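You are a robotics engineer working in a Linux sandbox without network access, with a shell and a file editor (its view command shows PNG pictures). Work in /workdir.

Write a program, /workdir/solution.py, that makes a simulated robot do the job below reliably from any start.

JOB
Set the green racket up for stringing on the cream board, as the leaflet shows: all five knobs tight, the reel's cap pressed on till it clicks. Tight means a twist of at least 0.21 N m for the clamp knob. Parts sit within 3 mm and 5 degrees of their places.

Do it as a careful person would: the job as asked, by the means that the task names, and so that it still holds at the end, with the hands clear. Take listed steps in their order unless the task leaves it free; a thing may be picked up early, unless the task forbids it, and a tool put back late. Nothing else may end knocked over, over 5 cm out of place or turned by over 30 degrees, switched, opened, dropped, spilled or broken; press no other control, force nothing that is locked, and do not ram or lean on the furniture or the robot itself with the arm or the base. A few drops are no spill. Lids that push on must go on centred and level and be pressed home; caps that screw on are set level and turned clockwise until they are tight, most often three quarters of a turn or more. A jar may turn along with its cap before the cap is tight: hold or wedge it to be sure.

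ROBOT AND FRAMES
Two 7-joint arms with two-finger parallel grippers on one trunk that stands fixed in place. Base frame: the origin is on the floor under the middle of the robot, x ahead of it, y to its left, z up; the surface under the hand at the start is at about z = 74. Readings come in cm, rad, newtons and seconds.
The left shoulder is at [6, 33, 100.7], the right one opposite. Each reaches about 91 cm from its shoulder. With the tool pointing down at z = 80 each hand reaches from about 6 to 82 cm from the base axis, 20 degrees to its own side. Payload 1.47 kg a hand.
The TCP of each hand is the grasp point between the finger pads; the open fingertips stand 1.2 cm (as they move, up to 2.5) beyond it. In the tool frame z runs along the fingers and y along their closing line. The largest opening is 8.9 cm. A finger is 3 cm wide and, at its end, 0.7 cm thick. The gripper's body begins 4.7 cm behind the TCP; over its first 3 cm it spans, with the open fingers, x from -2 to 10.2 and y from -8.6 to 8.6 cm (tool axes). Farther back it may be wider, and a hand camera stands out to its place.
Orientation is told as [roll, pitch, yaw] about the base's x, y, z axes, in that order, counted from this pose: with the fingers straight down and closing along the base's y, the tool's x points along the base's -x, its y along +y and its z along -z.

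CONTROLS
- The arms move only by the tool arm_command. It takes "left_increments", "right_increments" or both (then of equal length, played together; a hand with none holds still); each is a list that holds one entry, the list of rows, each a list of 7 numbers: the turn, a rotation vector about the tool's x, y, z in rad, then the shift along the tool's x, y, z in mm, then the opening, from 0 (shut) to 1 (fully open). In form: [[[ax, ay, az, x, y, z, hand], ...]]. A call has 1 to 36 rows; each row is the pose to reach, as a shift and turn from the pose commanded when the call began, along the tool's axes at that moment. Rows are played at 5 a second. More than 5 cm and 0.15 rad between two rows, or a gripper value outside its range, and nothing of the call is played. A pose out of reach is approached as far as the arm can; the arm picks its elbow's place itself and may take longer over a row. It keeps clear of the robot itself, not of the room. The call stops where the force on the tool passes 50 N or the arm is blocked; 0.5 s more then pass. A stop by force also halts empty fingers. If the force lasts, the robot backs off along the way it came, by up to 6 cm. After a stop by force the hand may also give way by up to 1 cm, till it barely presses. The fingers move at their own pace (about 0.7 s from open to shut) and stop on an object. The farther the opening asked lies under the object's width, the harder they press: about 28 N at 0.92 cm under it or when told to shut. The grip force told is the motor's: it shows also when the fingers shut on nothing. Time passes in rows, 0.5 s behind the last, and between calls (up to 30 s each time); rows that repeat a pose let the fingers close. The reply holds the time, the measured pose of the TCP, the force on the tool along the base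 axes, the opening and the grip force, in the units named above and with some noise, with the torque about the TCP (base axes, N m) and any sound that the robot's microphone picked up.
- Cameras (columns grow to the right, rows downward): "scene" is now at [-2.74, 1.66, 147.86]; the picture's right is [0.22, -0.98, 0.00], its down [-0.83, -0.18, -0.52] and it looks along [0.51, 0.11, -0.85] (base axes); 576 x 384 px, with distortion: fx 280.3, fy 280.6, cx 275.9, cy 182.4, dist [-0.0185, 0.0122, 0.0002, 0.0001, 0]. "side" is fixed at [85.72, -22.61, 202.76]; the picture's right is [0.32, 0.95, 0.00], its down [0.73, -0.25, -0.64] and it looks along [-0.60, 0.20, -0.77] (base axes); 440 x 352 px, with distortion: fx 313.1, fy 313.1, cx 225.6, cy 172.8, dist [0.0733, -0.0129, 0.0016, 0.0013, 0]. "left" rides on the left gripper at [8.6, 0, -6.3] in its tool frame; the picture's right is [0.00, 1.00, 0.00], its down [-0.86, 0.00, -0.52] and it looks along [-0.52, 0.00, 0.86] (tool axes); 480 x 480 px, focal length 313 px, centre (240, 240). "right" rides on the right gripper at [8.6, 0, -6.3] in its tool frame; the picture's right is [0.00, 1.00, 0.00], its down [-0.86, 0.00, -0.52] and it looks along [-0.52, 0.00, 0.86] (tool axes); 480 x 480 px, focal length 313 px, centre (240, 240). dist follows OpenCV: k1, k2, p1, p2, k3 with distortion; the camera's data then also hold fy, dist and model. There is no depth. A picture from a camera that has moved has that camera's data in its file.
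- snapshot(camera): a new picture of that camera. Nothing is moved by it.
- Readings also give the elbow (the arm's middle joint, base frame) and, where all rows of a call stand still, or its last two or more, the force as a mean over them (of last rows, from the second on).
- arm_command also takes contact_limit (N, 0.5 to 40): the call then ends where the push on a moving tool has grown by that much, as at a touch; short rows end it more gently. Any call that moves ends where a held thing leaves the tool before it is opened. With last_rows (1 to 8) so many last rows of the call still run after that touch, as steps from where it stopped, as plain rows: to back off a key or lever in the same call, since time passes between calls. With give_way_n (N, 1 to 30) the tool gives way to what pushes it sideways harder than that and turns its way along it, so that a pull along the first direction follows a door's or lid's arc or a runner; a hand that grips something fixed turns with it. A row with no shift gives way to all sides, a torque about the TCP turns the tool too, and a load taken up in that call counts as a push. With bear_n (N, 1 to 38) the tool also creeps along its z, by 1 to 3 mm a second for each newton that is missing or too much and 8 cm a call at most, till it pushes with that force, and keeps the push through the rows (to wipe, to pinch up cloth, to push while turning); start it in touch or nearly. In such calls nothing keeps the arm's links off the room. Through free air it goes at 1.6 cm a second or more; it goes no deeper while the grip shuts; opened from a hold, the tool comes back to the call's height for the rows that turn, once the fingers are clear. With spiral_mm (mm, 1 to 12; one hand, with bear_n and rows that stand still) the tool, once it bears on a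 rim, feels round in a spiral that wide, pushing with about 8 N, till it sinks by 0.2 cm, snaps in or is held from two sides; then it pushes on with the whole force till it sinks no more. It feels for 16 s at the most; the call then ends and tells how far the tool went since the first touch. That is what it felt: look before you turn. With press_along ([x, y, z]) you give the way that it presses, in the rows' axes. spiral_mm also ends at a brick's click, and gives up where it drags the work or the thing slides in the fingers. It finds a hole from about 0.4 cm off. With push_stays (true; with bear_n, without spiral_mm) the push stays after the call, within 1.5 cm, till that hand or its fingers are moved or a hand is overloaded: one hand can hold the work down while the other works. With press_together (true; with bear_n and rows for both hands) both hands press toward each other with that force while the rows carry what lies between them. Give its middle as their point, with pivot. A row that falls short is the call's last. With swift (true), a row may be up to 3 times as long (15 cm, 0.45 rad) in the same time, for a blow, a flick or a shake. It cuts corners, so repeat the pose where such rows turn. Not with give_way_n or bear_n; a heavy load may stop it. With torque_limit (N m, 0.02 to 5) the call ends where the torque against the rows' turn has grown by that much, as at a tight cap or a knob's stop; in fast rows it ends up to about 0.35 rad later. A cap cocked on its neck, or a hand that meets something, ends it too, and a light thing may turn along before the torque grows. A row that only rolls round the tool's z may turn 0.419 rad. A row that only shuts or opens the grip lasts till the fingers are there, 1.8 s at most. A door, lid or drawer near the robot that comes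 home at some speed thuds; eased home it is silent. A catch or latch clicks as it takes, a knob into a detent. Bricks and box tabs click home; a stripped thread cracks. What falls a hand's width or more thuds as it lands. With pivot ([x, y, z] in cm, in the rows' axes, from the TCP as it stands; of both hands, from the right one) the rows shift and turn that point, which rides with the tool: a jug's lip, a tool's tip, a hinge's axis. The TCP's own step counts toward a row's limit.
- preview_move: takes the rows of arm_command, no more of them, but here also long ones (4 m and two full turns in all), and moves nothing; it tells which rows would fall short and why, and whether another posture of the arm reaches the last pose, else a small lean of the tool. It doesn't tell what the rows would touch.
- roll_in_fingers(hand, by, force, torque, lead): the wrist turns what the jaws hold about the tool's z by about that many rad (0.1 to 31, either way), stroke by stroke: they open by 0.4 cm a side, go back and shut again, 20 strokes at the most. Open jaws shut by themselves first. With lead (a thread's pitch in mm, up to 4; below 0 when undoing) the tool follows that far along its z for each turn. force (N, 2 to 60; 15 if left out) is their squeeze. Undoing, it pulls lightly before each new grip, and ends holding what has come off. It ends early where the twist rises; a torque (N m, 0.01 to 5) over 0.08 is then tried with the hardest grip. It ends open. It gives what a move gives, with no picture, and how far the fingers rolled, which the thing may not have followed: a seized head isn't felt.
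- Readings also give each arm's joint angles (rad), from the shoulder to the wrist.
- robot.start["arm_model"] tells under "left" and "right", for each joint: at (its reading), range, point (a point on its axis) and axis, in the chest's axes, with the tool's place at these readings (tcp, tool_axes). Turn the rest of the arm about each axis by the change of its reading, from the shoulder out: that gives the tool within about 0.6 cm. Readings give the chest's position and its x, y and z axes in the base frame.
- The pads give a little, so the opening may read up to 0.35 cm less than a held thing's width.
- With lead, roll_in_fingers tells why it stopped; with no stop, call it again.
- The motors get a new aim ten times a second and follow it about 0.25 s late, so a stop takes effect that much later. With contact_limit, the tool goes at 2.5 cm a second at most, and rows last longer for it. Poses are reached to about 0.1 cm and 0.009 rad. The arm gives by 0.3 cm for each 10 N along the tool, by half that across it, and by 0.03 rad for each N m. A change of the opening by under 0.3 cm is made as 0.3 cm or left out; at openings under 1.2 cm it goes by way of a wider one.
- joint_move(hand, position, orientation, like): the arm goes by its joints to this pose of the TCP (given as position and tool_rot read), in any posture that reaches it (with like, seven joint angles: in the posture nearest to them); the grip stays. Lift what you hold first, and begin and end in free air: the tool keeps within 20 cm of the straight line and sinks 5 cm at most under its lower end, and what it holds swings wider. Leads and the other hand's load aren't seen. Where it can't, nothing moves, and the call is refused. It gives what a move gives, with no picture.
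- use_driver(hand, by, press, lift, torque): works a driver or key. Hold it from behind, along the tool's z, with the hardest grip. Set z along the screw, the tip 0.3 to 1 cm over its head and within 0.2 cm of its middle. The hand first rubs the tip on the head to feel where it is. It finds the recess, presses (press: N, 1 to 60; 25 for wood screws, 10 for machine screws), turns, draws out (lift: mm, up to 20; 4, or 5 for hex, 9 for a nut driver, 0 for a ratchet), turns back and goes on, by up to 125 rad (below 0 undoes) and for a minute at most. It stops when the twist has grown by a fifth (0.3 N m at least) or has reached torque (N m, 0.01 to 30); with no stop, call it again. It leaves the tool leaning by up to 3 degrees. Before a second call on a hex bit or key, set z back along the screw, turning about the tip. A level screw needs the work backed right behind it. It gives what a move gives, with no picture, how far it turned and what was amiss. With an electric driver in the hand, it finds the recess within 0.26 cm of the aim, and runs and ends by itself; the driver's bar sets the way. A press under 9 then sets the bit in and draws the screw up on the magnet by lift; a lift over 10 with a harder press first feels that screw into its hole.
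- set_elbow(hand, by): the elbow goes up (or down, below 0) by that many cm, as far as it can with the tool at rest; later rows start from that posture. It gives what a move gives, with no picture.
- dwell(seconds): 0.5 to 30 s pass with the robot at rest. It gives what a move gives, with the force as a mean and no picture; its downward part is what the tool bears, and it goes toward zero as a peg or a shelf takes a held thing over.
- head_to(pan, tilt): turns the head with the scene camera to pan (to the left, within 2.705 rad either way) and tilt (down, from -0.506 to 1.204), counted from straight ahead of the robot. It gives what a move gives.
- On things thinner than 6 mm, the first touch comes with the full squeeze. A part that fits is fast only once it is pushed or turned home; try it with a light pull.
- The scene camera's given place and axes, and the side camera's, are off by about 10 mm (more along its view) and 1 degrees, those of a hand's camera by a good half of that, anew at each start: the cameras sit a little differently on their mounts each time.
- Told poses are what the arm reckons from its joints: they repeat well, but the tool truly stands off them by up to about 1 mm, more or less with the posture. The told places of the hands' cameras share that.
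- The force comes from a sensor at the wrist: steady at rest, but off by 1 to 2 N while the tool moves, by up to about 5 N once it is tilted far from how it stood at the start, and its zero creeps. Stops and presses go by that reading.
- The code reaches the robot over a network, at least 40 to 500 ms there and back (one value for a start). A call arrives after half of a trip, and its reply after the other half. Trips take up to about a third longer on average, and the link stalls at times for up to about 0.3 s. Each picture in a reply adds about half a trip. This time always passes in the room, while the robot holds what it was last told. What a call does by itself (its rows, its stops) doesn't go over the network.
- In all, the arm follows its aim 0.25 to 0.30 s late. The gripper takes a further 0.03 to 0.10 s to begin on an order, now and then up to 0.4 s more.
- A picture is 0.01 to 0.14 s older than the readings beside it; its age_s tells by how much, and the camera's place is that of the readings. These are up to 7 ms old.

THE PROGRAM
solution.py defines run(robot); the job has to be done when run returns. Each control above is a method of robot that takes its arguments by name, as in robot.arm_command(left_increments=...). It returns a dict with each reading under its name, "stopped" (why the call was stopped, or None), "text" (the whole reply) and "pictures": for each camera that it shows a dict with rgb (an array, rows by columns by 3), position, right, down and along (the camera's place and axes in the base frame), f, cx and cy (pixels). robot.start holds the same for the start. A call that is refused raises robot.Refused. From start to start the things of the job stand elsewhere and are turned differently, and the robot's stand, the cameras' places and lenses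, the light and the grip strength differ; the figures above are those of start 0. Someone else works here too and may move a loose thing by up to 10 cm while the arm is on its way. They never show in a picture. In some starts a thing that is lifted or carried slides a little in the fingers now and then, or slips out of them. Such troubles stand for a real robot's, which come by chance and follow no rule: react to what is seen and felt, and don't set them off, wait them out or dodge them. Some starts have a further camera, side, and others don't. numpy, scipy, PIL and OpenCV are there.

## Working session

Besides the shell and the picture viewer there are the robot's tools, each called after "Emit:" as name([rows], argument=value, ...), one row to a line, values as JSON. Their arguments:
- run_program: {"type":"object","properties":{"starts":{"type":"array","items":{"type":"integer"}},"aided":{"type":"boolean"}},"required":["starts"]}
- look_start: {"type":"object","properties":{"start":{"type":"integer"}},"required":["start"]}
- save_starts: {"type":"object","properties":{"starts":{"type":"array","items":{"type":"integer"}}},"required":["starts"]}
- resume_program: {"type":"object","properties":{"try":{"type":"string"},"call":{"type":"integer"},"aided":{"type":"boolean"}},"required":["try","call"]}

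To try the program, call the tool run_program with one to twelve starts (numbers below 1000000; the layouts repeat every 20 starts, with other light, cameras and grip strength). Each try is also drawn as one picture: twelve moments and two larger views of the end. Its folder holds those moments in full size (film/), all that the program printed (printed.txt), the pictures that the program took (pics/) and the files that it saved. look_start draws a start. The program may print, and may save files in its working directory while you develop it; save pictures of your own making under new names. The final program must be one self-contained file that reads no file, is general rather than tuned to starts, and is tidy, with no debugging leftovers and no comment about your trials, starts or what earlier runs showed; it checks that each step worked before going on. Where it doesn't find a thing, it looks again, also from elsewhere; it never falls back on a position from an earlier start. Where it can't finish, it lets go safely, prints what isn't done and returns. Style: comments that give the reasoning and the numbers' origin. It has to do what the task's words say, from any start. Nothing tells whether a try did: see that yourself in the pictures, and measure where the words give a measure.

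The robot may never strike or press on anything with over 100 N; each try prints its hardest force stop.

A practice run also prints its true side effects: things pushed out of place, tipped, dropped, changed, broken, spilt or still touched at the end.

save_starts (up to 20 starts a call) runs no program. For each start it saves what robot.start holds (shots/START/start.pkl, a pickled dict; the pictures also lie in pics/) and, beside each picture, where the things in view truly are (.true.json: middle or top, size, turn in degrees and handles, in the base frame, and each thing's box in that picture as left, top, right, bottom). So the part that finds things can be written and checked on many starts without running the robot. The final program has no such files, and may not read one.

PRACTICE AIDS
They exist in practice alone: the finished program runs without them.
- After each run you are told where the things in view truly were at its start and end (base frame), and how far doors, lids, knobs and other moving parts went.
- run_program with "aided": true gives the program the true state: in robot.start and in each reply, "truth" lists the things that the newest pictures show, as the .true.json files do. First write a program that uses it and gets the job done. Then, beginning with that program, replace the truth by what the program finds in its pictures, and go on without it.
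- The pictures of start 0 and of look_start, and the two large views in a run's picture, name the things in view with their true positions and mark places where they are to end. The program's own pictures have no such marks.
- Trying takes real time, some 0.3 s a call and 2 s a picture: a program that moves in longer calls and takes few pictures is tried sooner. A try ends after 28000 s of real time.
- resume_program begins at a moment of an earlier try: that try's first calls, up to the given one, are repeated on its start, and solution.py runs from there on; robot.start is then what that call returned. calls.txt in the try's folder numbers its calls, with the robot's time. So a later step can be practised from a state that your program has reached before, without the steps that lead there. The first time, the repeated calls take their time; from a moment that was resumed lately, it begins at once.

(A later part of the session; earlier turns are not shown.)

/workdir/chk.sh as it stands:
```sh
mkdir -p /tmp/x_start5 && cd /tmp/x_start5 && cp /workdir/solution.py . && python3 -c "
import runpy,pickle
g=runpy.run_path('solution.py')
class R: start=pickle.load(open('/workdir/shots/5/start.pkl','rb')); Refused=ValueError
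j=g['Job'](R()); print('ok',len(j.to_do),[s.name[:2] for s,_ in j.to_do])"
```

```bash
cd /workdir; cat src/70_crew.py src/80_handling.py
```

```text
# ---------------------------------------------------------------------- moving and looking

def viewpoint(target, distance, azimuth, slant):
    """The tool's pose from which its camera looks at the target, `slant` off the vertical. The
    target then lies 0.14 under the picture's middle, clear of the fingers."""
    tool = turn(z=azimuth + np.pi) @ turn(y=0.40 - slant) @ POINTING_DOWN
    eye = target + distance * apply(turn(z=azimuth) @ turn(y=slant), UP)
    return placed(tool, eye - tool[:3, :3] @ CAMERA_MOUNT[:3, 3])


# Sets of views, each as (azimuth from the line shoulder to target, slant).
CALIBRATION_VIEWS = (-2.6, 0.65), (-1.6, 0.0), (-0.5, 0.6), (0.5, 0.0), (1.6, 0.65), (2.6, 0.1)
SURVEY_VIEWS = (-2.4, 0.5), (-0.9, 0.5), (0.0, 0.05), (0.9, 0.5), (2.4, 0.5)
CLOSE_VIEWS = (-2.1, 0.5), (0.0, 0.4), (2.1, 0.5)


class Crew:
    """Both arms, of which one works while the other waits out of the way."""

    def __init__(self, robot):
        self.link = Link(robot)
        self.arms = [Arm(self.link, "left"), Arm(self.link, "right")]
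        self.parked = set()
        self.load = None        # the part in the working hand, with its pose in the tool's frame
        # Until the board is seen, only its height is of use: it is put in the middle of the reach.
        self.bench = Bench(shift(50, 0, TABLE_ABOUT + BOARD_THICKNESS), [arm.shoulder for arm in self.arms])

    def nearest_first(self, point):
        return sorted(self.arms, key=lambda arm: np.linalg.norm(point - arm.shoulder))

    def outline(self, arm):
        """Points of the hand and its load, in the tool's frame."""
        opening = round(arm.opening, 1)
        load = [self.load.skin[::9]] if self.load and arm not in self.parked else []
        return np.vstack([hand_corners(opening), hand_points(opening)[::7]] + load)

    def aloft(self, arm, pose, extra=0.0):
        """The pose, raised as far as is needed to pass over everything on the table."""
        lowest = apply(pose, self.outline(arm))[:, 2].min()
        return raised(pose, max(self.bench.floor + TRAVEL_HEIGHT + extra - lowest, 0))

    def call_up(self, arm):
        for other in self.arms:
            if other is not arm:
                self.park(other)
        self.parked.discard(arm)

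    def park(self, arm):
        if arm not in self.parked:
            self.cross(arm, shift(28, np.sign(arm.shoulder[1]) * 58, 105) @ turn(z=np.pi) @ POINTING_DOWN)
            self.parked.add(arm)

    def travel(self, arm, goal):
        self.call_up(arm)
        self.cross(arm, goal)

    def cross(self, arm, goal):
        """Rises, swings across by the joints, and comes straight down to the goal."""
        arm.glide(self.aloft(arm, arm.pose))
        above = self.aloft(arm, goal)
        end = arm.posture(above)
        if end is None:
            raise Trouble(f"a place is out of the {arm.side} arm's reach")
        for joints in self.detour(arm, arm.joints, end):
            arm.swing(arm.forward(joints)[0], joints)
        arm.swing(above, end)
        arm.glide(goal)

    def detour(self, arm, start, end):
        """The postures by way of which a swing neither dips nor passes too near the leaflet: none
        if that can be, else ones with the arm lifted and drawn in."""
        room, points = Room(self.bench), self.outline(arm)

        def is_clear(first, second):
            passed = np.array([apply(arm.forward(first + share * (second - first))[0], points)
                               for share in span(0.05, 1, 0.05)])
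            return room.clearance(passed, 0.2).min() > 0.5 and passed[..., 2].min() > room.floor + TRAVEL_HEIGHT - 2.5

        if is_clear(start, end):
            return []
        for bend, shares, lift in itertools.product((0, 0.3, 0.6, 1.0), ([0.5], [0.2, 0.8], [0, 1]), (0.08, 0.2, 0.4)):
            # Shoulder, elbow and wrist together leave the tool's tilt as it is.
            aside = np.array([0, -lift - bend / 2, 0, bend, 0, lift - bend / 2, 0])
            stops = [np.clip(start + share * (end - start) + aside, *(arm.limits + (0.1, -0.1)).T) for share in shares]
            if all(is_clear(*leg) for leg in itertools.pairwise([start, *stops, end])):
                return stops
        raise Trouble(f"no clear way was found for the {arm.side} arm")

    def picture(self, arm):
        """A picture of the table, without what the racket's handle and the load hide of it."""
        view = arm.picture()
        if self.bench.racket:
            view.hide(apply(self.bench.racket.pose, RACKET.handle))
        if self.load and self.load.shape is not RACKET:
            view.hide(apply(view.tool, self.load.skin))
        return view

    def look_around(self, arm, target, distance, angles):
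        """Takes pictures of the target from those of these sides that the arm can get to."""
        room, outward, poses = Room(self.bench), heading(target - arm.shoulder), []
        for azimuth, slant in angles:
            options = (viewpoint(target, distance, outward + azimuth + aside, slant * share)
                       for aside in (0, 0.3, -0.3, 0.7, -0.7) for share in (1, 0.6, 0.3))
            pose = next((pose for pose in options if room.fits(arm, pose, (FULL_OPENING,), 0.8)), None)
            if pose is not None:
                poses.append(pose)
        # In this order the wrist winds through its range once.
        poses.sort(key=lambda pose: arm.posture(pose)[6], reverse=bool(arm.joints[6] > 0))
        views = []
        for pose in poses:
            try:
                self.call_up(arm)
                if arm.opening < FULL_OPENING and not self.load:
                    arm.glide(self.aloft(arm, arm.pose))
                    arm.set_fingers(FULL_OPENING)
                self.cross(arm, pose)
                views.append(self.picture(arm))
            except Trouble as trouble:
                print("A view was left out:", trouble)
        return views

    def find_board(self):
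        """Looks for the board from high up, first straight ahead and then to the sides."""
        arm, height = self.arms[0], self.bench.board[2, 3]
        for x, y in (52, 8), (40, 22), (60, -6), (38, -8), (64, 24):
            for view in self.look_around(arm, np.array([x, y, height]), 46, [(0.0, -0.1)]):
                board, _, share = fit_board([view], spot_board(view, height), arm.mount, False)
                if share > 0.6:         # 0.7 and more on the board, 0.47 at most elsewhere
                    self.bench.board = board
                    return
        raise Trouble("the board was not found")

    def calibrate(self, arm):
        """Finds the board in this arm's own reckoning, and with it the seat of the arm's camera."""
        views = self.look_around(arm, self.bench.board[:3, 3], 29, CALIBRATION_VIEWS)
        if len(views) < 4:
            raise Trouble(f"the {arm.side} arm has too few views of the board")
        board, mount, share = fit_board(views, self.bench.board, arm.mount, True)
        if share < 0.6:
            raise Trouble("the board is not where it was first seen")
        self.bench.board = arm.board = board
        arm.mount = mount
        return views

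    def move_board(self, change):
        for holder in self.arms + [self.bench]:
            holder.board = change @ holder.board

    def follow_board(self, arm):
        """Looks for the board anew. The racket's shaft is easily mistaken for the printed one under
        it, so the print only gives first guesses, and what stands on the studs decides."""
        views = self.look_around(arm, apply(arm.board, (0, 11, 0)), 36, SURVEY_VIEWS)
        if len(views) > 1:
            guesses = [arm.board] + [fit_board(views, spot_board(view, arm.board[2, 3]), arm.mount, False)[0]
                                     for view in views[::2]]
            fit = max((refine(self.bench.landmarks(STUD_TOPS), guess, views, FROM_AFAR, SLIDING) for guess in guesses),
                      key=lambda fit: fit.support)
            if fit.support > 0.35:
                self.move_board(placed(turn(z=heading(fit.pose[:3, 0])), (*fit.pose[:2, 3], arm.board[2, 3]))
                                @ inverse(arm.board))

    def survey(self, middle, radius, aside=0.0):
        """Looks over a part of the table, and notes what lies there. `aside` turns the set of views."""
        middle = np.r_[middle[:2], self.bench.floor + 1.0]
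        for arm in self.nearest_first(middle):
            views = self.look_around(arm, middle, 12 + radius, np.add(SURVEY_VIEWS, (aside, 0)))
            if len(views) > 1:
                self.bench.map_ground(views)
                self.bench.take_stock(views, middle, radius)
                return views
        return []


# ------------------------------------------------------------------------- handling the parts

KNOB_FREE_TURN = 28.0   # once its thread has caught, a knob turns by 34 or more till it is tight
KNOB_TWIST = 0.31       # N m: half as much again as is asked, and less than the weakest grip passes on


class Hands(Crew):
    """Takes parts up, puts them down, and works on them."""

    def __init__(self, robot):
        super().__init__(robot)
        self.held_width = 0.0   # the opening that the load left when it was gripped
        self.doubted = None     # the place at which the last look from close by did not show a part

    def load_pose(self, arm):
        return arm.pose @ self.load.pose

    def is_holding(self, arm):
        return self.load is not None and arm.width > self.held_width - 0.45

    def approach(self, plan):
        """Brings the open fingers to just above the part."""
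        arm, part = plan.arm, plan.part
        self.call_up(arm)
        arm.glide(self.aloft(arm, arm.pose))
        arm.set_fingers(plan.opening)
        pick = part.pose @ plan.grip
        tips = apply(pick, hand_corners(round(plan.opening, 1)))[:, 2].min()
        top = part.pose[2, 3] + 0.4 if part.shape is RACKET else part.skin[:, 2].max()
        # A loose part that has been moved under the hand reaches up to 5.4: below that, go by feel.
        self.travel(arm, raised(pick, max(top + 1.5, self.bench.floor + 6.2) - tips))
        if top + 1.8 < self.bench.floor + 6.2 and arm.feel(raised(pick, top + 1.5 - tips), 0.5):
            raise Trouble(f"something was in the way above a {part.shape.name}")

    @staticmethod
    def reach_round(plan):
        """Lowers the open fingers on both sides of the part."""
        arm, pick = plan.arm, plan.part.pose @ plan.grip
        if arm.feel(pick) and arm.pose[2, 3] > pick[2, 3] + 0.15:
            raise Trouble(f"something was in the way beside a {plan.part.shape.name}")
        if gap(arm.pose, pick)[0] > 0.06:
            arm.line(pick)

    def take(self, plan):
        """Grips the part and lifts it. Tells whether it came: a knob on its thread does not."""
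        arm, part = plan.arm, plan.part
        self.approach(plan)
        self.confirm(arm, part)
        self.reach_round(plan)
        arm.set_fingers(0.0)
        if not -0.65 < arm.width - plan.width < 0.35:   # the fingers' pads give, most at their very tips
            raise Trouble(f"the grip on a {part.shape.name} was {arm.width:.1f} wide")
        # The fingers centre the part and square it to themselves; across them it stays as it lay.
        off = inverse(arm.pose) @ part.pose @ plan.grip
        kept = shift(off[0, 3], 0, off[2, 3]) @ turn(y=rotation_vector(off)[1])
        self.load, self.held_width = Part(part.shape, kept @ inverse(plan.grip)), arm.width
        self.bench.forget(part)
        if not self.lift(arm, 1.5):
            self.let_go(arm, plan.opening, 4.0)
            return False
        arm.glide(self.aloft(arm, arm.pose), 2.5)
        return True

    def lift(self, arm, height):
        """Raises the load slowly, and tells whether it came: 11 N on a stud would lift the board."""
        start = arm.pose
        if arm.feel(raised(start, height), 0.12, 5.0) and not self.is_holding(arm):
            raise Trouble(f"a {self.load.shape.name} slipped out of the fingers")
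        return arm.pose[2, 3] > start[2, 3] + height - 0.3

    def confirm(self, arm, part):
        """A last look from close by, since anything loose may have been moved in the meantime. A part
        that was missed so, and has then been found in the same place, is hidden from here: it is felt for."""
        views = [self.picture(arm)]
        if part.shape is RACKET:    # little more than the shaft is in sight, which says least about its length
            fit = refine(RACKET, part.pose, views, firmness=(0.3, 20, 1e3, 1e4, 1e4, 300),
                         frame=part.pose @ shift(y=RACKET.balance))
        else:
            fit = refine(part.shape, part.pose, views, firmness=SLIDING)
        doubted, self.doubted = self.doubted, None
        if fit.support > 0.45 and gap(fit.pose, part.pose)[0] < 0.6:
            part.pose = fit.pose
        elif doubted is None or np.linalg.norm(part.centre - doubted) > 0.5:
            self.doubted = part.centre
            raise Trouble(f"a {part.shape.name} was not where it had been seen")

    def check_load(self, arm):
        """Looks whether the part is still in the fingers, and how far it has slid in them.
        Gives the picture."""
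        view, shape = arm.picture(), self.load.shape
        if not self.is_holding(arm):
            raise Trouble(f"a {shape.name} slipped out of the fingers")
        expected, pads = view.tool @ self.load.pose, view.tool @ shift(z=tip_reach(arm.width) - 0.7)
        # Between the fingers a part can slide and pitch; the racket's round shaft can also roll.
        firmness = 15, 1e3, 15, 60 if shape is RACKET else 1e4, 40, 1e4
        fit = max((refine(shape, pads @ turn(y=pitch) @ inverse(pads) @ expected, [view], FROM_AFAR, firmness, pads)
                   for pitch in (0, 0.1, -0.1, 0.2, -0.2)), key=lambda fit: fit.support)
        # One picture tells depth to about 0.1 only, so a smaller change is not believed.
        moved = np.linalg.norm(fit.skin[::20] - apply(expected, shape.skin[::20]), axis=1).max()
        if moved > 0.15 and fit.support > support_at(shape, expected, [view]) + 0.08:
            self.load.pose = inverse(view.tool) @ fit.pose
        return view

    def bring(self, arm, goal, height):
        """Carries the load to a place `height` above its goal, and checks it there. Gives the picture."""
        before = self.load.pose
        self.travel(arm, raised(goal, height) @ inverse(before))
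        view = self.check_load(arm)
        distance, angle = gap(before, self.load.pose)
        if angle > 0.3 or (distance + angle > 0 and not self.has_room(arm, goal)):
            raise Trouble(f"a {self.load.shape.name} has shifted too far in the fingers")
        return view

    def has_room(self, arm, goal):
        """Whether the hand can put the load there as it now holds it."""
        return Room(self.bench).fits(arm, raised(goal, 0.25) @ inverse(self.load.pose), (arm.width + 0.5,), 0.0)

    def let_go(self, arm, opening, rise):
        arm.set_fingers(opening)
        self.load = None
        arm.glide(raised(arm.pose, rise), 1.5)

    def set_down(self, arm, goal, opening):
        """Puts the load down on level ground."""
        shape = self.load.shape
        self.bring(arm, goal, 3.0)
        if not arm.feel(raised(goal, -0.6) @ inverse(self.load.pose), 0.3, 4.0):
            raise Trouble(f"a {shape.name} met no ground where it was to be put down")
        if not self.is_holding(arm):
            raise Trouble(f"a {shape.name} slipped out of the fingers")
        left = placed(goal, (*self.load_pose(arm)[:2, 3], goal[2, 3]))
        self.bench.loose.append(Part(shape, at_rest(left, shape)))
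        self.let_go(arm, opening, 4.0)

    def spot_studs(self, arm, view, studs):
        """Corrects the board's place by these studs or, if they are hidden, makes sure of it by the
        others. Tells whether the board is about where it was."""
        view.hide(apply(view.tool, self.load.skin))
        for chosen in studs, STUD_TOPS:
            fit = refine(self.bench.landmarks(chosen), arm.board, [view], firmness=(2, 2, 1e3, 1e4, 1e4, 1e4))
            off = (fit.pose - arm.board)[:2, 3]
            if fit.support > 0.33 and np.hypot(*off) < 0.35:    # a bare stud has the least support, about 0.4
                self.move_board(shift(*off * (chosen is studs)))
                return True
        return False

    def line_up(self, arm, seat, tip):
        """Brings the load to just above the stud of this seat, whose tip is `tip` above it.
        The seat is a pose in the board's frame. Gives the tool's pose."""
        studs = [stud for stud in STUD_TOPS if np.hypot(*(seat[:2, 3] - stud)) < 3]
        # From 4 above it the camera mostly sees past the load to the stud.
        if not self.spot_studs(arm, self.bring(arm, arm.board @ seat, tip + 4.0), studs):
            self.follow_board(arm)
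            self.spot_studs(arm, self.bring(arm, arm.board @ seat, tip + 4.0), studs)
        above = arm.board @ raised(seat, tip + 0.5) @ inverse(self.load.pose)
        arm.glide(raised(above, 3.0))
        if arm.feel(above, 0.5):
            raise Trouble(f"something was in the way above the stud for a {self.load.shape.name}")
        arm.settle(above)
        return above

    def slide_on(self, arm, seat, tip):
        """Lowers the load over its stud, down to its seat."""
        def height():
            return (self.load_pose(arm) - arm.board @ seat)[2, 3]

        arm.feel(raised(self.line_up(arm, seat, tip), -tip - 1.1), 0.25)
        # The bores are only 0.3 to 0.6 mm wider than the studs, and often catch on the tip or on
        # the way down. A wide search with the part already on its stud would drag the board along.
        wide_searches = [3.0, 6.0, 8.0]
        for _ in range(9):
            if not self.is_holding(arm):
                raise Trouble(f"a {self.load.shape.name} slipped out of the fingers")
            if height() < 0.3:          # less, if the push has slid it up the fingers
                return
            is_on_tip = height() > tip - 0.6
            if is_on_tip and not wide_searches:
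                break
            arm.bear(8.0, 3, spiral_mm=wide_searches.pop(0) if is_on_tip else 1.5)
            if 0.3 <= height() < tip - 0.6:
                arm.feel(raised(arm.pose, -height() - 0.6), 0.25)
        raise Trouble(f"a {self.load.shape.name} did not go over its stud")

    def start_thread(self, arm, seat, tip, sweep):
        """Sets the knob on its stud, and turns it till a light pull no longer lifts it."""
        def offset():
            return (self.load_pose(arm) - arm.board @ seat)[:3, 3]

        for is_retry in False, True, True:
            arm.feel(raised(self.line_up(arm, seat, tip), -1.4), 0.25)
            if is_retry and offset()[2] > tip - 0.17:       # the threads meet 0.25 under the tip
                arm.bear(8.0, 3, spiral_mm=3.0)
            if np.hypot(*offset()[:2]) < 0.45:
                arm.spin(-min(sweep, 2.6), 0.13, self.load_pose(arm)[:3, 3], bear_n=4.0)
            if not self.is_holding(arm):
                raise Trouble("a knob slipped out of the fingers")
            if not self.lift(arm, 1.0):
                return
        raise Trouble("a knob did not catch its thread")

    def screw_down(self, plan, free_turn):
        """Screws the knob down in strokes; `free_turn` is how far it is sure to turn freely.
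        The thread takes it down by 0.7 in all, so the fingers can take it at one height throughout."""
        arm, start, axis = plan.arm, plan.part.pose @ plan.grip, plan.part.pose[:3, 3]
        upright = tilt(start @ POINTING_DOWN) < 0.04 and np.hypot(*(start[:3, 3] - axis)[:2]) < 0.15
        self.approach(plan)
        self.reach_round(plan)

        def way_back():
            return (heading(start[:3, 1]) - heading(arm.pose[:3, 1]) + 0.3) % (2 * np.pi) - 0.3

        def turn_back():
            arm.set_fingers(plan.opening)
            if abs(way_back()) > 0.05:
                arm.spin(way_back(), 0.4 if upright else 0.13, axis)
            arm.settle(start, 0.05)

        turned, enough = 0.0, 0.26
        for _ in range(60):
            arm.set_fingers(0.0)
            if abs(arm.width - KNOB.width) > 0.5:
                raise Trouble("a knob was not felt on its stud")
            # A fast stroke stops too late to be trusted near the end of the thread.
            free = free_turn - turned
            fast = upright and free > 1.5
            met = arm.spin(-min(plan.sweep, free if fast else 3.4), 0.4 if fast else 0.13 if free > 1.5 else 0.1,
                           axis, torque_limit=0.15)
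            turned += way_back()
            turn_back()
            if met:
                if self.nip_up(arm, axis, enough):
                    return self.let_go(arm, plan.opening, 4.0)
                enough = max(enough - 0.01, 0.225)      # a weak grip rides over the lobes at less
                turn_back()
            if turned > 50:
                break
        raise Trouble("a knob did not get tight")

    @staticmethod
    def twist(arm, axis, readings):
        """The torque on the hand about the vertical through `axis`, at rest. A reading is good to 0.02."""
        total = 0.0
        for _ in range(readings):
            arm.rest()
            total += (arm.reading("torque") + np.cross((arm.pose[:3, 3] - axis) / 100, arm.reading("ft_force")))[2]
        return total / readings

    def nip_up(self, arm, axis, enough):
        """Grips the knob and turns it on in small steps, weighing the twist after each, till that is
        full or the fingers ride over the lobes. Tells whether the knob has borne `enough` for some
        seconds. A stop by torque cannot do this: the hand backs off after it, and takes the knob along."""
        idle, most = self.twist(arm, axis, 4), 0.0
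        arm.set_fingers(0.0)
        for step in range(24):          # a little more than from one lobe to the next
            arm.spin(-0.035, 0.1, axis)
            twist = self.twist(arm, axis, 1) - idle
            if twist > 0.22:
                twist = self.twist(arm, axis, 3) - idle
            most = max(most, twist)
            if twist > KNOB_TWIST or (most > enough and twist < most - 0.06) or (step > 10 and most < 0.08):
                break
        return most > enough

    def press_home(self, arm, touch):
        """Presses on the cap's dome with the shut fingertips till it clicks; `touch` is the tool's
        pose on it. Held by its sides, the cap would slide in the fingers first."""
        self.call_up(arm)
        arm.glide(self.aloft(arm, arm.pose))
        arm.set_fingers(0.0)
        self.travel(arm, raised(touch, 2.0))
        arm.settle(raised(touch, 1.5))
        if not arm.feel(raised(touch, -0.6), 0.2, 5.0):
            raise Trouble("the cap was not felt under the fingertips")
        for force in 10, 16, 22, 30, 38:
            if not self.link.has_clicked:
                arm.bear(force, 8)
        for _ in range(4):      # 38 N is the most that can be asked for; the arm gives 0.03 for each N
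            if not self.link.has_clicked:
                arm.play([raised(arm.pose, -0.08)] * 3)
        arm.line(raised(arm.pose, 3.0), 1.0)
        if not self.link.has_clicked:
            raise Trouble("the cap did not click")
```

```bash
cd /workdir; cat src/90_job.py; cat dev_log.py; cat build.py
```

```text
# --------------------------------------------------------------------------------- the job

CLAMP = (0.0, CLAMP_STUD[1])    # the middle between the two studs of the saddle and the bar
# The leaflet's steps: each part with its studs, and the height of its underside over the board.
STEPS = [(POST, HEAD_STUDS, 0.0), (SADDLE, [CLAMP], 0.0), (RACKET, [(0.0, 0.0)], 4.0), (BAR, [CLAMP], 4.4),
         (PAD, HEAD_STUDS, 4.6), (KNOB, HEAD_STUDS + [CLAMP_STUD], 5.6),
         (REEL, [SPINDLE], 0.0), (RING, [SPINDLE], 3.0), (CAP, [SPINDLE], 4.05)]
# Where to look, in the board's frame: past both its ends first, where the parts are laid out.
LOOKOUTS = (6, 50), (-1, -34), (16, 30), (0, 10), (14, -20), (2, 68), (0, -52)


class Job(Hands):
    def __init__(self, robot):
        super().__init__(robot)
        self.random = np.random.default_rng(0)
        self.to_do = [(shape, shift(*stud, height)) for shape, studs, height in STEPS for stud in studs]
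        self.plan = None        # of the move that is being made
        self.setbacks = collections.Counter()       # of each arm, in the present step

    def persist(self, step, tries, recover):
        """Repeats a step till it works. The step is told how often it has failed."""
        self.setbacks.clear()
        for failures in range(tries):
            self.plan = None
            try:
                return step(failures)
            except Trouble as trouble:
                if failures == tries - 1:
                    raise
                print(f"Trying again, since {trouble}.")
            self.setbacks[self.plan and self.plan.arm] += 1
            with contextlib.suppress(Trouble):      # whatever is amiss then comes up in the next try
                recover()
        return None

    def luck(self, failures):
        return lambda count: np.clip(failures, 0, 3) * 0.5 * self.random.random(count)

    def cheapest(self, plans):
        """A change of arms takes time, and so do short strokes on a knob; but what one arm has
        failed at, the other may do."""
        return min(filter(None, plans), default=None, key=lambda plan: (
            plan.cost + 0.7 * (plan.arm in self.parked) + 0.8 * self.setbacks[plan.arm]
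            - 0.25 * plan.sweep * (plan.part.shape is KNOB)))

    def get_bearings(self):
        """Finds the board, calibrates each camera on it, and looks at that arm's end of the table."""
        self.find_board()
        for arm, lookout in zip(self.arms, LOOKOUTS):
            views = self.persist(lambda _, arm=arm: self.calibrate(arm), 3, self.find_board)
            views += self.survey(apply(self.bench.board, (*lookout, 0)), 24)
        self.note_racket(views)
        if self.bench.racket is None:
            self.seek_racket()
        self.bench.rest = self.bench.racket.pose

    def note_racket(self, views):
        """Looks for the racket in these pictures: on its rest, on the posts, on the table, on the studs."""
        self.bench.racket = None
        for height in (3.15, 6.1, 1.0, 4.6, 8.5) if len(views) > 1 else ():
            racket = find_racket(views, self.bench.floor + height)
            if racket.support > (self.bench.racket.support if self.bench.racket else 0.5):
                self.bench.racket = racket
            if racket.support > 0.7:
                break

    def seek_racket(self, head=None):
        """Looks at the racket's head where it should be, then behind the board and on it."""
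        places = apply(self.bench.board, [(20, -28, 1), (0, 0, 4), (20, -10, 1), (10, -15, 2), (32, -20, 0)])
        for place in ([] if head is None else [head]) + list(places):
            for arm in self.nearest_first(place):
                self.note_racket(self.look_around(arm, place, 33, SURVEY_VIEWS))
                if self.bench.racket:
                    return
        raise Trouble("the racket was not found")

    def seek(self, shape, count):
        """Looks over one stretch of the table after the other till so many parts of a shape are known."""
        for lookout in LOOKOUTS:
            if len(self.bench.lying(shape)) < count:
                self.survey(apply(self.bench.board, (*lookout, 0)), 22, self.random.uniform(-0.6, 0.6))
        if len(self.bench.lying(shape)) < count:
            self.bench.missed[shape] += 1
            raise Trouble(f"a {shape.name} was not found")

    def inspect(self, part):
        """Closer pictures of a part that lies askew tell its lean more exactly."""
        if tilt(part.pose) < 0.01 or part.is_inspected:
            return
        part.is_inspected = True
        views = self.look_around(self.nearest_first(part.centre)[0], part.centre, 21, CLOSE_VIEWS)
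        if len(views) > 1:
            fit = polish(refine(part.shape, part.pose, views), views)
            if is_believable(fit, views):
                part.pose = fit.pose
                self.bench.lay_flat(part, views)

    def direct_plan(self, part, bench, seat, luck):
        # A knob has to meet its thread squarely, and only the table sets it quite level.
        if part.shape is KNOB and tilt(part.pose) > 0.01:
            return None
        room, targets = Room(bench, part), [turned_about(bench.board @ seat, part.shape)]
        return self.cheapest(plan_move(arm, part, room, targets, True, luck) for arm in self.arms)

    def relay_plan(self, part, bench, luck):
        seat = next(seat for shape, seat in self.to_do if shape is part.shape)
        return plan_relay(self.arms, part, Room(self.bench, part), bench, bench.board @ seat, luck)

    def choose(self, shape, seat, luck, by_relay):
        """The plan that takes a part to the seat or, failing that or if so asked, one that brings a
        part nearer to it or a neighbour out of its way. Tells whether it is the first kind."""
        place = apply(self.bench.board, seat[:3, 3])
        shoulder = self.nearest_first(place)[0].shoulder
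        parts = sorted(self.bench.lying(shape), key=lambda part: (
            round(tilt(part.pose), 1), np.linalg.norm(part.centre - shoulder) + 20 * luck(1)[0]))
        # One that has been dropped at the stud is in the way of all the others.
        parts = [part for part in parts if np.hypot(*(part.centre - place)[:2]) < 2.5] or parts
        self.inspect(parts[0])
        neighbours = [other for other in self.bench.loose
                      if other.shape is not shape and np.linalg.norm(other.centre - parts[0].centre) < 7]
        direct = ((self.direct_plan(part, self.bench, seat, luck), True) for part in parts)
        relays = ((self.relay_plan(part, self.bench, luck), False) for part in parts + neighbours)
        for plan, is_direct in itertools.chain(*((relays, direct) if by_relay else (direct, relays))):
            if plan:
                return plan, is_direct
        self.survey(parts[0].centre, 14, self.random.uniform(-0.6, 0.6))
        raise Trouble(f"no way was found to take a {shape.name}")

    def make_way(self, racket_seat, failures):
        """Moves aside the parts that would be hard to get at under the racket's handle."""
        later = copy.copy(self.bench)
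        later.racket = Part(RACKET, self.bench.board @ racket_seat)
        for part in list(self.bench.loose):
            x, y, _ = apply(inverse(later.racket.pose), part.centre)
            if np.hypot(x, max(y - RACKET.length, 0)) > 9 or y < 0:
                continue
            later.loose = self.bench.loose
            seat = next(seat for shape, seat in self.to_do if shape is part.shape)
            plan = self.direct_plan(part, later, seat, self.luck(0))
            if plan is None or plan.opening - plan.width < FITS[1][1] - 0.01:
                self.inspect(part)
                self.plan = self.relay_plan(part, later, self.luck(failures))
                if self.plan and self.take(self.plan):
                    self.set_down(self.plan.arm, self.plan.goal, self.plan.opening)

    def is_on_stud(self, part, seat, slack):
        off = (inverse(self.bench.board) @ part.pose - seat)[:3, 3]
        return np.hypot(*off[:2]) < 0.4 and abs(off[2]) < slack and tilt(part.pose) < 0.15

    def install(self, shape, seat, failures):
        """One of the leaflet's steps: mounts a part, and tightens it or presses it home."""
        midway = raised(seat, 0.3 * (shape is KNOB))    # a knob's thread takes it down by 0.7
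        self.bench.due = [Part(shape, self.bench.board @ midway)]
        is_fresh = self.mount(shape, seat, failures)
        if shape is KNOB:
            self.tighten(seat, KNOB_FREE_TURN if is_fresh else 0.0, failures)
        if shape is CAP:
            self.press_cap(seat)
        self.bench.due = []
        self.bench.mounted.append(Part(shape, seat))

    def mount(self, shape, seat, failures):
        """Puts a part on its stud, by way of a free spot if need be. Tells whether it had to: after a
        mishap one may be found there already. Whether a knob is on its thread, only a pull can tell."""
        for moves in range(4):
            self.seek(shape, 1)
            for part in self.bench.lying(shape):
                if shape is not KNOB and self.is_on_stud(part, seat, 0.3):
                    self.bench.forget(part)
                    return False
            # A part that keeps failing may do better from another place.
            self.plan, is_direct = self.choose(shape, seat, self.luck(failures), failures in (3, 6) and not moves)
            if not self.take(self.plan):
                self.follow_board(self.plan.arm)
                if shape is KNOB and self.is_on_stud(self.plan.part, seat, 1.3):
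                    return False
                raise Trouble(f"a {self.plan.part.shape.name} was stuck")
            if is_direct:
                self.fit_on(self.plan, seat)
                return True
            self.set_down(self.plan.arm, self.plan.goal, self.plan.opening)
        raise Trouble(f"a {shape.name} could not be brought to its stud")

    def fit_on(self, plan, seat):
        """Takes the load from above the table to its seat, and leaves it there."""
        arm, shape = plan.arm, plan.part.shape
        seat = placed(inverse(self.bench.board) @ plan.goal, seat[:3, 3])
        tip = STUD_TOPS.get(tuple(seat[:2, 3]), STUD_TOPS[CLAMP_STUD]) - seat[2, 3]
        if shape is KNOB:
            self.start_thread(arm, seat, tip, plan.sweep)
            self.let_go(arm, plan.opening, 3.5)
            return
        self.slide_on(arm, seat, tip)
        self.let_go(arm, plan.opening, max(tip, shape.height) + 1.5)
        fit = refine(shape, arm.board @ seat, [arm.picture()], firmness=(30, 30, 0.3, 1e4, 1e4, 1e4))
        if fit.support < 0.35 or gap(fit.pose, arm.board @ seat)[0] > 0.4:
            raise Trouble(f"a {shape.name} was not seen on its seat")

    def tighten(self, seat, free_turn, failures):
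        room = Room(self.bench)
        self.plan = self.cheapest(plan_strokes(arm, Part(KNOB, arm.board @ raised(seat, 0.2)), room, self.luck(failures))
                                  for arm in self.arms)
        if self.plan is None:
            raise Trouble("there is no room to turn a knob")
        self.screw_down(self.plan, free_turn)

    def press_cap(self, seat):
        room = Room(self.bench)
        for lean, arm in itertools.product((0, 0.1, -0.1, 0.2, -0.2), sorted(self.arms, key=self.parked.__contains__)):
            top = apply(arm.board @ seat, (0, 0, CAP.height))
            for yaw in heading(top - arm.shoulder) + np.array(sorted(wrap(YAWS), key=abs)) + np.pi:
                touch = shift(*top) @ turn(z=yaw) @ turn(y=lean) @ POINTING_DOWN @ shift(z=-tip_reach(0.0))
                if room.fits(arm, touch, (0.0,), 0.4):
                    return self.press_home(arm, touch)
        raise Trouble("there is no room to press the cap")

    def withdraw(self):
        """Frees the working hand: what it holds is put down, and it rises clear of the table."""
        for arm in set(self.arms) - self.parked:
            if self.is_holding(arm):
                with contextlib.suppress(Trouble):
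                    self.put_aside(arm, self.plan)
            if self.is_holding(arm):    # there is no free spot: down it goes where it is
                arm.feel(raised(arm.pose, self.bench.floor - apply(arm.pose, self.outline(arm))[:, 2].min()), 0.4, 4.0)
            self.load = None
            if self.plan and arm is self.plan.arm:
                arm.set_fingers(max(self.plan.opening, min(arm.width + 0.3, FULL_OPENING)))
            arm.line(self.aloft(arm, arm.pose), 1.5)

    def put_aside(self, arm, plan):
        """Puts the load down on the nearest free spot: upright if the hand can, else the way up that it is."""
        if self.load.shape is RACKET or not self.lift(arm, 1.0):
            raise Trouble("the load cannot be put aside")
        arm.glide(self.aloft(arm, arm.pose), 1.5, contact_limit=8.0)
        part, room = Part(self.load.shape, self.load_pose(arm)), Room(self.bench)
        spots = sorted(self.bench.free_spots(part),
                       key=lambda spot: np.linalg.norm(spot[0] - part.centre) - 3 * min(spot[1], 6))
        for attitude in turn(z=heading(part.pose[:3, 0])), placed(part.pose, 0):
            body = attitude @ shift(*-part.shape.middle)
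            body = raised(body, -apply(body, part.shape.skin)[:, 2].min())
            for (point, _), yaw in itertools.product(spots[:30], sorted(wrap(YAWS), key=abs)):
                goal = shift(*point) @ turn(z=yaw) @ body
                tool = goal @ inverse(self.load.pose)
                if tilt(tool @ POINTING_DOWN) < MOST_TILT and room.fits(arm, tool, (plan.opening, plan.width), 0.2):
                    return self.set_down(arm, goal, plan.opening)
        raise Trouble("there is no free spot")

    def recover(self):
        """Frees the hand after a mishap, and looks where the part is now."""
        part = self.plan.part if self.plan else self.bench.due[0]
        was_taken = part not in self.bench.loose
        where = self.plan.arm.pose[:3, 3] if self.plan and was_taken else part.centre
        known = min(len(self.bench.lying(part.shape)) + was_taken, self.bench.spare(part.shape))
        self.withdraw()
        self.bench.forget(part)
        self.survey(where, 16)
        if self.plan:
            self.seek(part.shape, known)

    def mount_racket(self, seat, failures):
        """Lays the racket between the posts' necks. They leave it 0.12 each way, so it may come to
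        lie on one of them; it is then taken up again."""
        if self.bench.racket is None:
            self.seek_racket()
        racket, targets = self.bench.racket, [[self.bench.board @ seat]]
        room = Room(self.bench, racket)
        self.plan = self.cheapest(plan_move(arm, racket, room, targets, True, self.luck(failures - 1)) for arm in self.arms)
        if self.plan is None:
            self.bench.racket = None
            raise Trouble("no way was found to take the racket")
        self.follow_board(self.plan.arm)
        if not self.take(self.plan):
            raise Trouble("the racket was stuck")
        self.lay_racket(self.plan.arm, self.plan.arm.board @ seat, self.plan.opening)
        self.plan = None
        misfit = np.abs(self.racket_misfit(seat)).max()
        if misfit > 0.3:
            raise Trouble(f"the racket lies {10 * misfit:.0f} mm off its seat")
        self.bench.racket = Part(RACKET, self.bench.board @ seat)

    def lay_racket(self, arm, seat, opening):
        """Carries the racket over in a straight line, so that it does not swing round."""
        def tool(height):
            return raised(seat, height) @ inverse(self.load.pose)

        arm.glide(self.aloft(arm, tool(0)), 2.5)
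        self.check_load(arm)
        arm.glide(tool(3.6), 1.5)       # the frame is then just above the studs
        self.check_load(arm)
        arm.settle(tool(3.6), 0.06, 0.003)
        if not arm.feel(tool(1.4), 0.3, 4.0):
            arm.settle(tool(1.4), 0.03, 0.0015)
            arm.feel(tool(-0.25), 0.15, 5.0)
        self.bench.racket = Part(RACKET, self.load_pose(arm))
        self.let_go(arm, opening, 4.0)

    def racket_misfit(self, seat):
        """How far the racket is from its seat at the posts and the saddle, in the board's frame."""
        head = apply(self.bench.board @ seat, (0, 5, 0))
        for arm in self.nearest_first(head):
            views = self.look_around(arm, head, 32, CLOSE_VIEWS)
            if len(views) > 1:
                racket = max((refine(RACKET, pose, views, FROM_AFAR) for pose in (self.bench.racket.pose, arm.board @ seat)),
                             key=lambda fit: fit.support)
                self.bench.racket = racket if racket.support > 0.5 else None
                break
        if self.bench.racket is None:
            self.seek_racket(head)
        marks = np.array([(*stud, 0) for stud in HEAD_STUDS + [CLAMP]])
        return apply(inverse(arm.board @ seat) @ self.bench.racket.pose, marks) - marks

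    def recover_racket(self):
        """Lets the racket down where it is, if it is still held, and looks for it anew."""
        if self.plan is None:
            return
        head = (self.load_pose(self.plan.arm) if self.load else self.plan.part.pose)[:3, 3]
        self.withdraw()
        self.bench.racket = None
        self.seek_racket(np.r_[head[:2], self.bench.floor + 3.5])

    def work(self):
        self.get_bearings()
        while self.to_do:
            shape, seat = self.to_do[0]
            self.link.has_clicked = False
            if shape is RACKET:
                self.persist(functools.partial(self.make_way, seat), 5, self.recover)
                self.persist(functools.partial(self.mount_racket, seat), 8, self.recover_racket)
            else:
                self.persist(functools.partial(self.install, shape, seat), 8, self.recover)
            del self.to_do[0]

    def clear_hands(self):
        for step in [self.withdraw] + [functools.partial(self.park, arm) for arm in self.arms]:
            try:
                step()
            except Trouble as trouble:
                print(f"While clearing the hands, {trouble}.")


def run(robot):
    job = Job(robot)
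    try:
        job.work()
        job.plan = None
        print("The racket is set up for stringing.")
    except Trouble as trouble:
        left = collections.Counter(shape.name for shape, _ in job.to_do)
        print(f"Stopped, since {trouble}. Not done:", ", ".join(f"{count} x {name}" for name, count in left.items()))
    job.clear_hands()
import os, pickle, sys, time, builtins, traceback
np.set_printoptions(precision=2,suppress=True,linewidth=200)
NIP=False
LOG=open('log.txt','w'); G={'job':None,'views':[]}
def log(*a):
    j=G['job']; builtins.print(f"{j.link.readings['clock']:.0f}/{time.process_time():.0f}" if j else '',*a,file=LOG,flush=True)
_print=builtins.print
def print(*a):
    log('PRINT',*a)
    if not str(a[0]).startswith('Done'): _print(*a)
def wrapm(cls,name,after=None,before=None):
    f=getattr(cls,name)
    def g(*a,**k):
        if before: before(*a,**k)
        r=f(*a,**k)
        if after: after(r,*a,**k)
        return r
    setattr(cls,name,g)
def P(p): return f"{p.shape.name}{p.centre.round(1)}t{np.degrees(tilt(p.pose)):.0f}m{p.merit:.2f}"
def hb(arm):
    j=G['job']
    return apply(inverse(arm.board),j.load_pose(arm)[:3,3]) if j.load else apply(inverse(arm.board),arm.pose[:3,3]) if arm.board is not None else ''
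def st(arm): return f"{hb(arm)} F{arm.reading('ft_force')} T{arm.reading('torque')} w{arm.width}/{arm.reading('grip_force')} {(arm.link.readings['stopped'] or '')[:110]} {arm.link.readings.get('heard') or ''}"
wrapm(Crew,'__init__',lambda r,s,*a:G.update(job=s))
def pic(v,arm):
    n=len(G['views']); G['views'].append(1); pickle.dump(dict(jpg=cv2.imencode('.png',v.rgb)[1],tool=v.tool,mount=arm.mount,opening=v.opening,side=arm.side,board=arm.board,load=G['job'].load and (G['job'].load.shape.name,G['job'].load.pose)),open(f'v{n:03d}.pkl','wb')); v.n=n
wrapm(Arm,'picture',pic)
wrapm(Crew,'calibrate',lambda r,s,a:log('calibrated',a.side,len(r),a.board[:3,3],round(heading(a.board[:3,0]),4)))
wrapm(Crew,'survey',lambda r,s,m,*a:log('survey',m,[v.n for v in r],' '.join(map(P,s.bench.loose))))
wrapm(Crew,'follow_board',lambda r,s,a:log('follow',a.board[:3,3],round(heading(a.board[:3,0]),4)))
wrapm(Hands,'lift',lambda r,s,a,h:r or log('   lift',r,st(a)))
wrapm(Job,'mount',before=lambda s,sh,seat,f:log('==',sh.name,seat[:2,3],f))
wrapm(Hands,'screw_down',before=lambda s,p,f:chosen(p,'screw'))
def chosen(plan,tag=''):
    T=plan.part.pose@plan.grip; U=plan.goal@plan.grip
    log('plan',tag,plan.arm.side,P(plan.part),f"cost{plan.cost:.1f} tilt{tilt(T@POINTING_DOWN):.2f}/{tilt(U@POINTING_DOWN):.2f} open{plan.opening:.1f} sweep{plan.sweep:.1f} tip",apply(plan.grip,(0,0,tip_reach(plan.width))),'goal',plan.goal[:3,3])
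wrapm(Hands,'take',lambda r,s,p:log(' taken',st(p.arm)),lambda s,p:chosen(p))
_refine=refine
def refine(shape,pose,views,*a,**k):
    r=_refine(shape,pose,views,*a,**k); who=sys._getframe(1).f_code.co_name
    if who=='<genexpr>' and isinstance(shape,Group): log('   landmarks',f'sup{r.support:.2f}',r.pose[:3,3],round(heading(r.pose[:3,0]),4))
    if who in('confirm','spot_studs','fit_on'):
        T=views[0].tool; d=(T[:3,:3].T if who!='spot_studs' else np.eye(3))@(r.centre-apply(pose,shape.middle))
        log('  ',who,'v',views[0].n,f'sup{r.support:.2f} d(tool)',d,'rot',T[:3,:3].T@rotation_vector(r.pose@inverse(pose)))
    return r
_cl=Hands.check_load
def cl(self,arm):
    b=self.load.pose; v=_cl(self,arm); D=self.load.pose@inverse(b)
    log('   load v',v.n,'sup%.2f'%support_at(self.load.shape,v.tool@self.load.pose,[v]),*(() if b is self.load.pose else ('SLID',apply(self.load.pose,self.load.shape.middle)-apply(b,self.load.shape.middle),rotation_vector(D))))
    return v
Hands.check_load=cl
def dump(r,s):
    pickle.dump(dict(board=s.bench.board,rest=s.bench.rest,racket=s.bench.racket.pose,loose=[(p.shape.name,p.pose,p.merit) for p in s.bench.loose],maps=[np.packbits(m) for m in (s.bench.trays,s.bench.cloths,s.bench.bare)],arms=[(a.board,a.mount) for a in s.arms]),open('bench.pkl','wb'))
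wrapm(Job,'get_bearings',dump)
_sf=Arm.set_fingers
def sf(arm,o):
    j=G['job']
    if o==0 and j.plan and j.plan.part.shape is RACKET: arm.rest(); log('   empty',st(arm))
    _sf(arm,o)
Arm.set_fingers=sf
def weigh(r,s,p):
    if p.part.shape is RACKET: p.arm.rest(); log('   weighed',st(p.arm),'grip y',apply(inverse(s.load.pose),(0,0,0)))
wrapm(Hands,'take',weigh)
def feel(r,arm,goal,*a,**k):
    if r or G['job'].load: log('   feel',r,'short',round(arm.pose[2,3]-goal[2,3],2),st(arm)[:95])
wrapm(Arm,'feel',feel)
wrapm(Arm,'bear',lambda r,arm,f,*a,**k:log('   bear',f,k,st(arm),[l for l in r['text'].split('\n') if 'spiral' in l or 'felt' in l]))
def spun(r,arm,angle,step,*a,**k):
    if abs(angle)>.04 and (r or angle<0): log(f'   spin {angle:.2f} {step}',st(arm))
wrapm(Arm,'spin',spun)
_tw=Hands.twist
def tw(arm,axis,n):
    r=_tw(arm,axis,n); G.setdefault('tw',[]).append(round(float(r),2))
    if NIP and n!=3:
        q=arm.link.robot.snapshot(camera='scene'); T=sorted([t for t in q.get('truth',[]) if 'clamp knob' in t['name']],key=lambda t:np.linalg.norm(np.array(t['centre'][:2])-axis[:2]))
        if T and np.linalg.norm(np.array(T[0]['centre'][:2])-axis[:2])<1: log('X nip',round(np.degrees(heading(arm.pose[:3,1])),1),round(float(r),2),arm.width,T[0]['yaw'],T[0]['centre'][2])
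    return r
Hands.twist=staticmethod(tw)
wrapm(Hands,'nip_up',lambda r,s,arm,ax,e:log('  nip',r,G['tw']),lambda *a:G.update(tw=[]))
wrapm(Job,'racket_misfit',lambda r,s,seat:log('misfit',r.round(2).tolist()))
wrapm(Job,'note_racket',lambda r,s,*a:log('racket',s.bench.racket and (s.bench.racket.pose[:3,3],rotation_vector(s.bench.racket.pose),round(s.bench.racket.support,2))))
_call=Link.call
def call(self,control,**k):
    try: r=_call(self,control,**k)
    except Trouble as t: log('REFUSED',t); raise
    if r.get('heard'): log('HEARD',r['heard'],control)
    if r.get('stopped') and not any(x in k for x in('contact_limit','torque_limit')): log('STOP',control,r['stopped'][:200])
    return r
Link.call=call
_run=run
def run(robot):
    try: _run(robot)
    except Exception: log(traceback.format_exc()); _print(traceback.format_exc()[-600:])
    log('end'); _print('clock',G['job'].link.readings['clock'])
import glob,sys
# build.py [dev files...]: concatenates src/ (and development add-ons) into solution.py
s=''.join(open(f).read() for f in sorted(glob.glob('src/*.py')))
open('lib.py','w').write(s)
for f in sys.argv[1:]: s+='\n\n'+open(f).read()
open('solution.py','w').write(s); compile(s,'solution.py','exec')
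```

```bash
cd /workdir; export OMP_NUM_THREADS=1; python3 build.py dev_log.py dev_drop.py && bash chk.sh
```

```text
ok 14 ['po', 'po', 'po', 'po', 'sa', 'ra', 'ba', 'pa', 'pa', 'kn', 'kn', 're', 'ri', 'ca']
```

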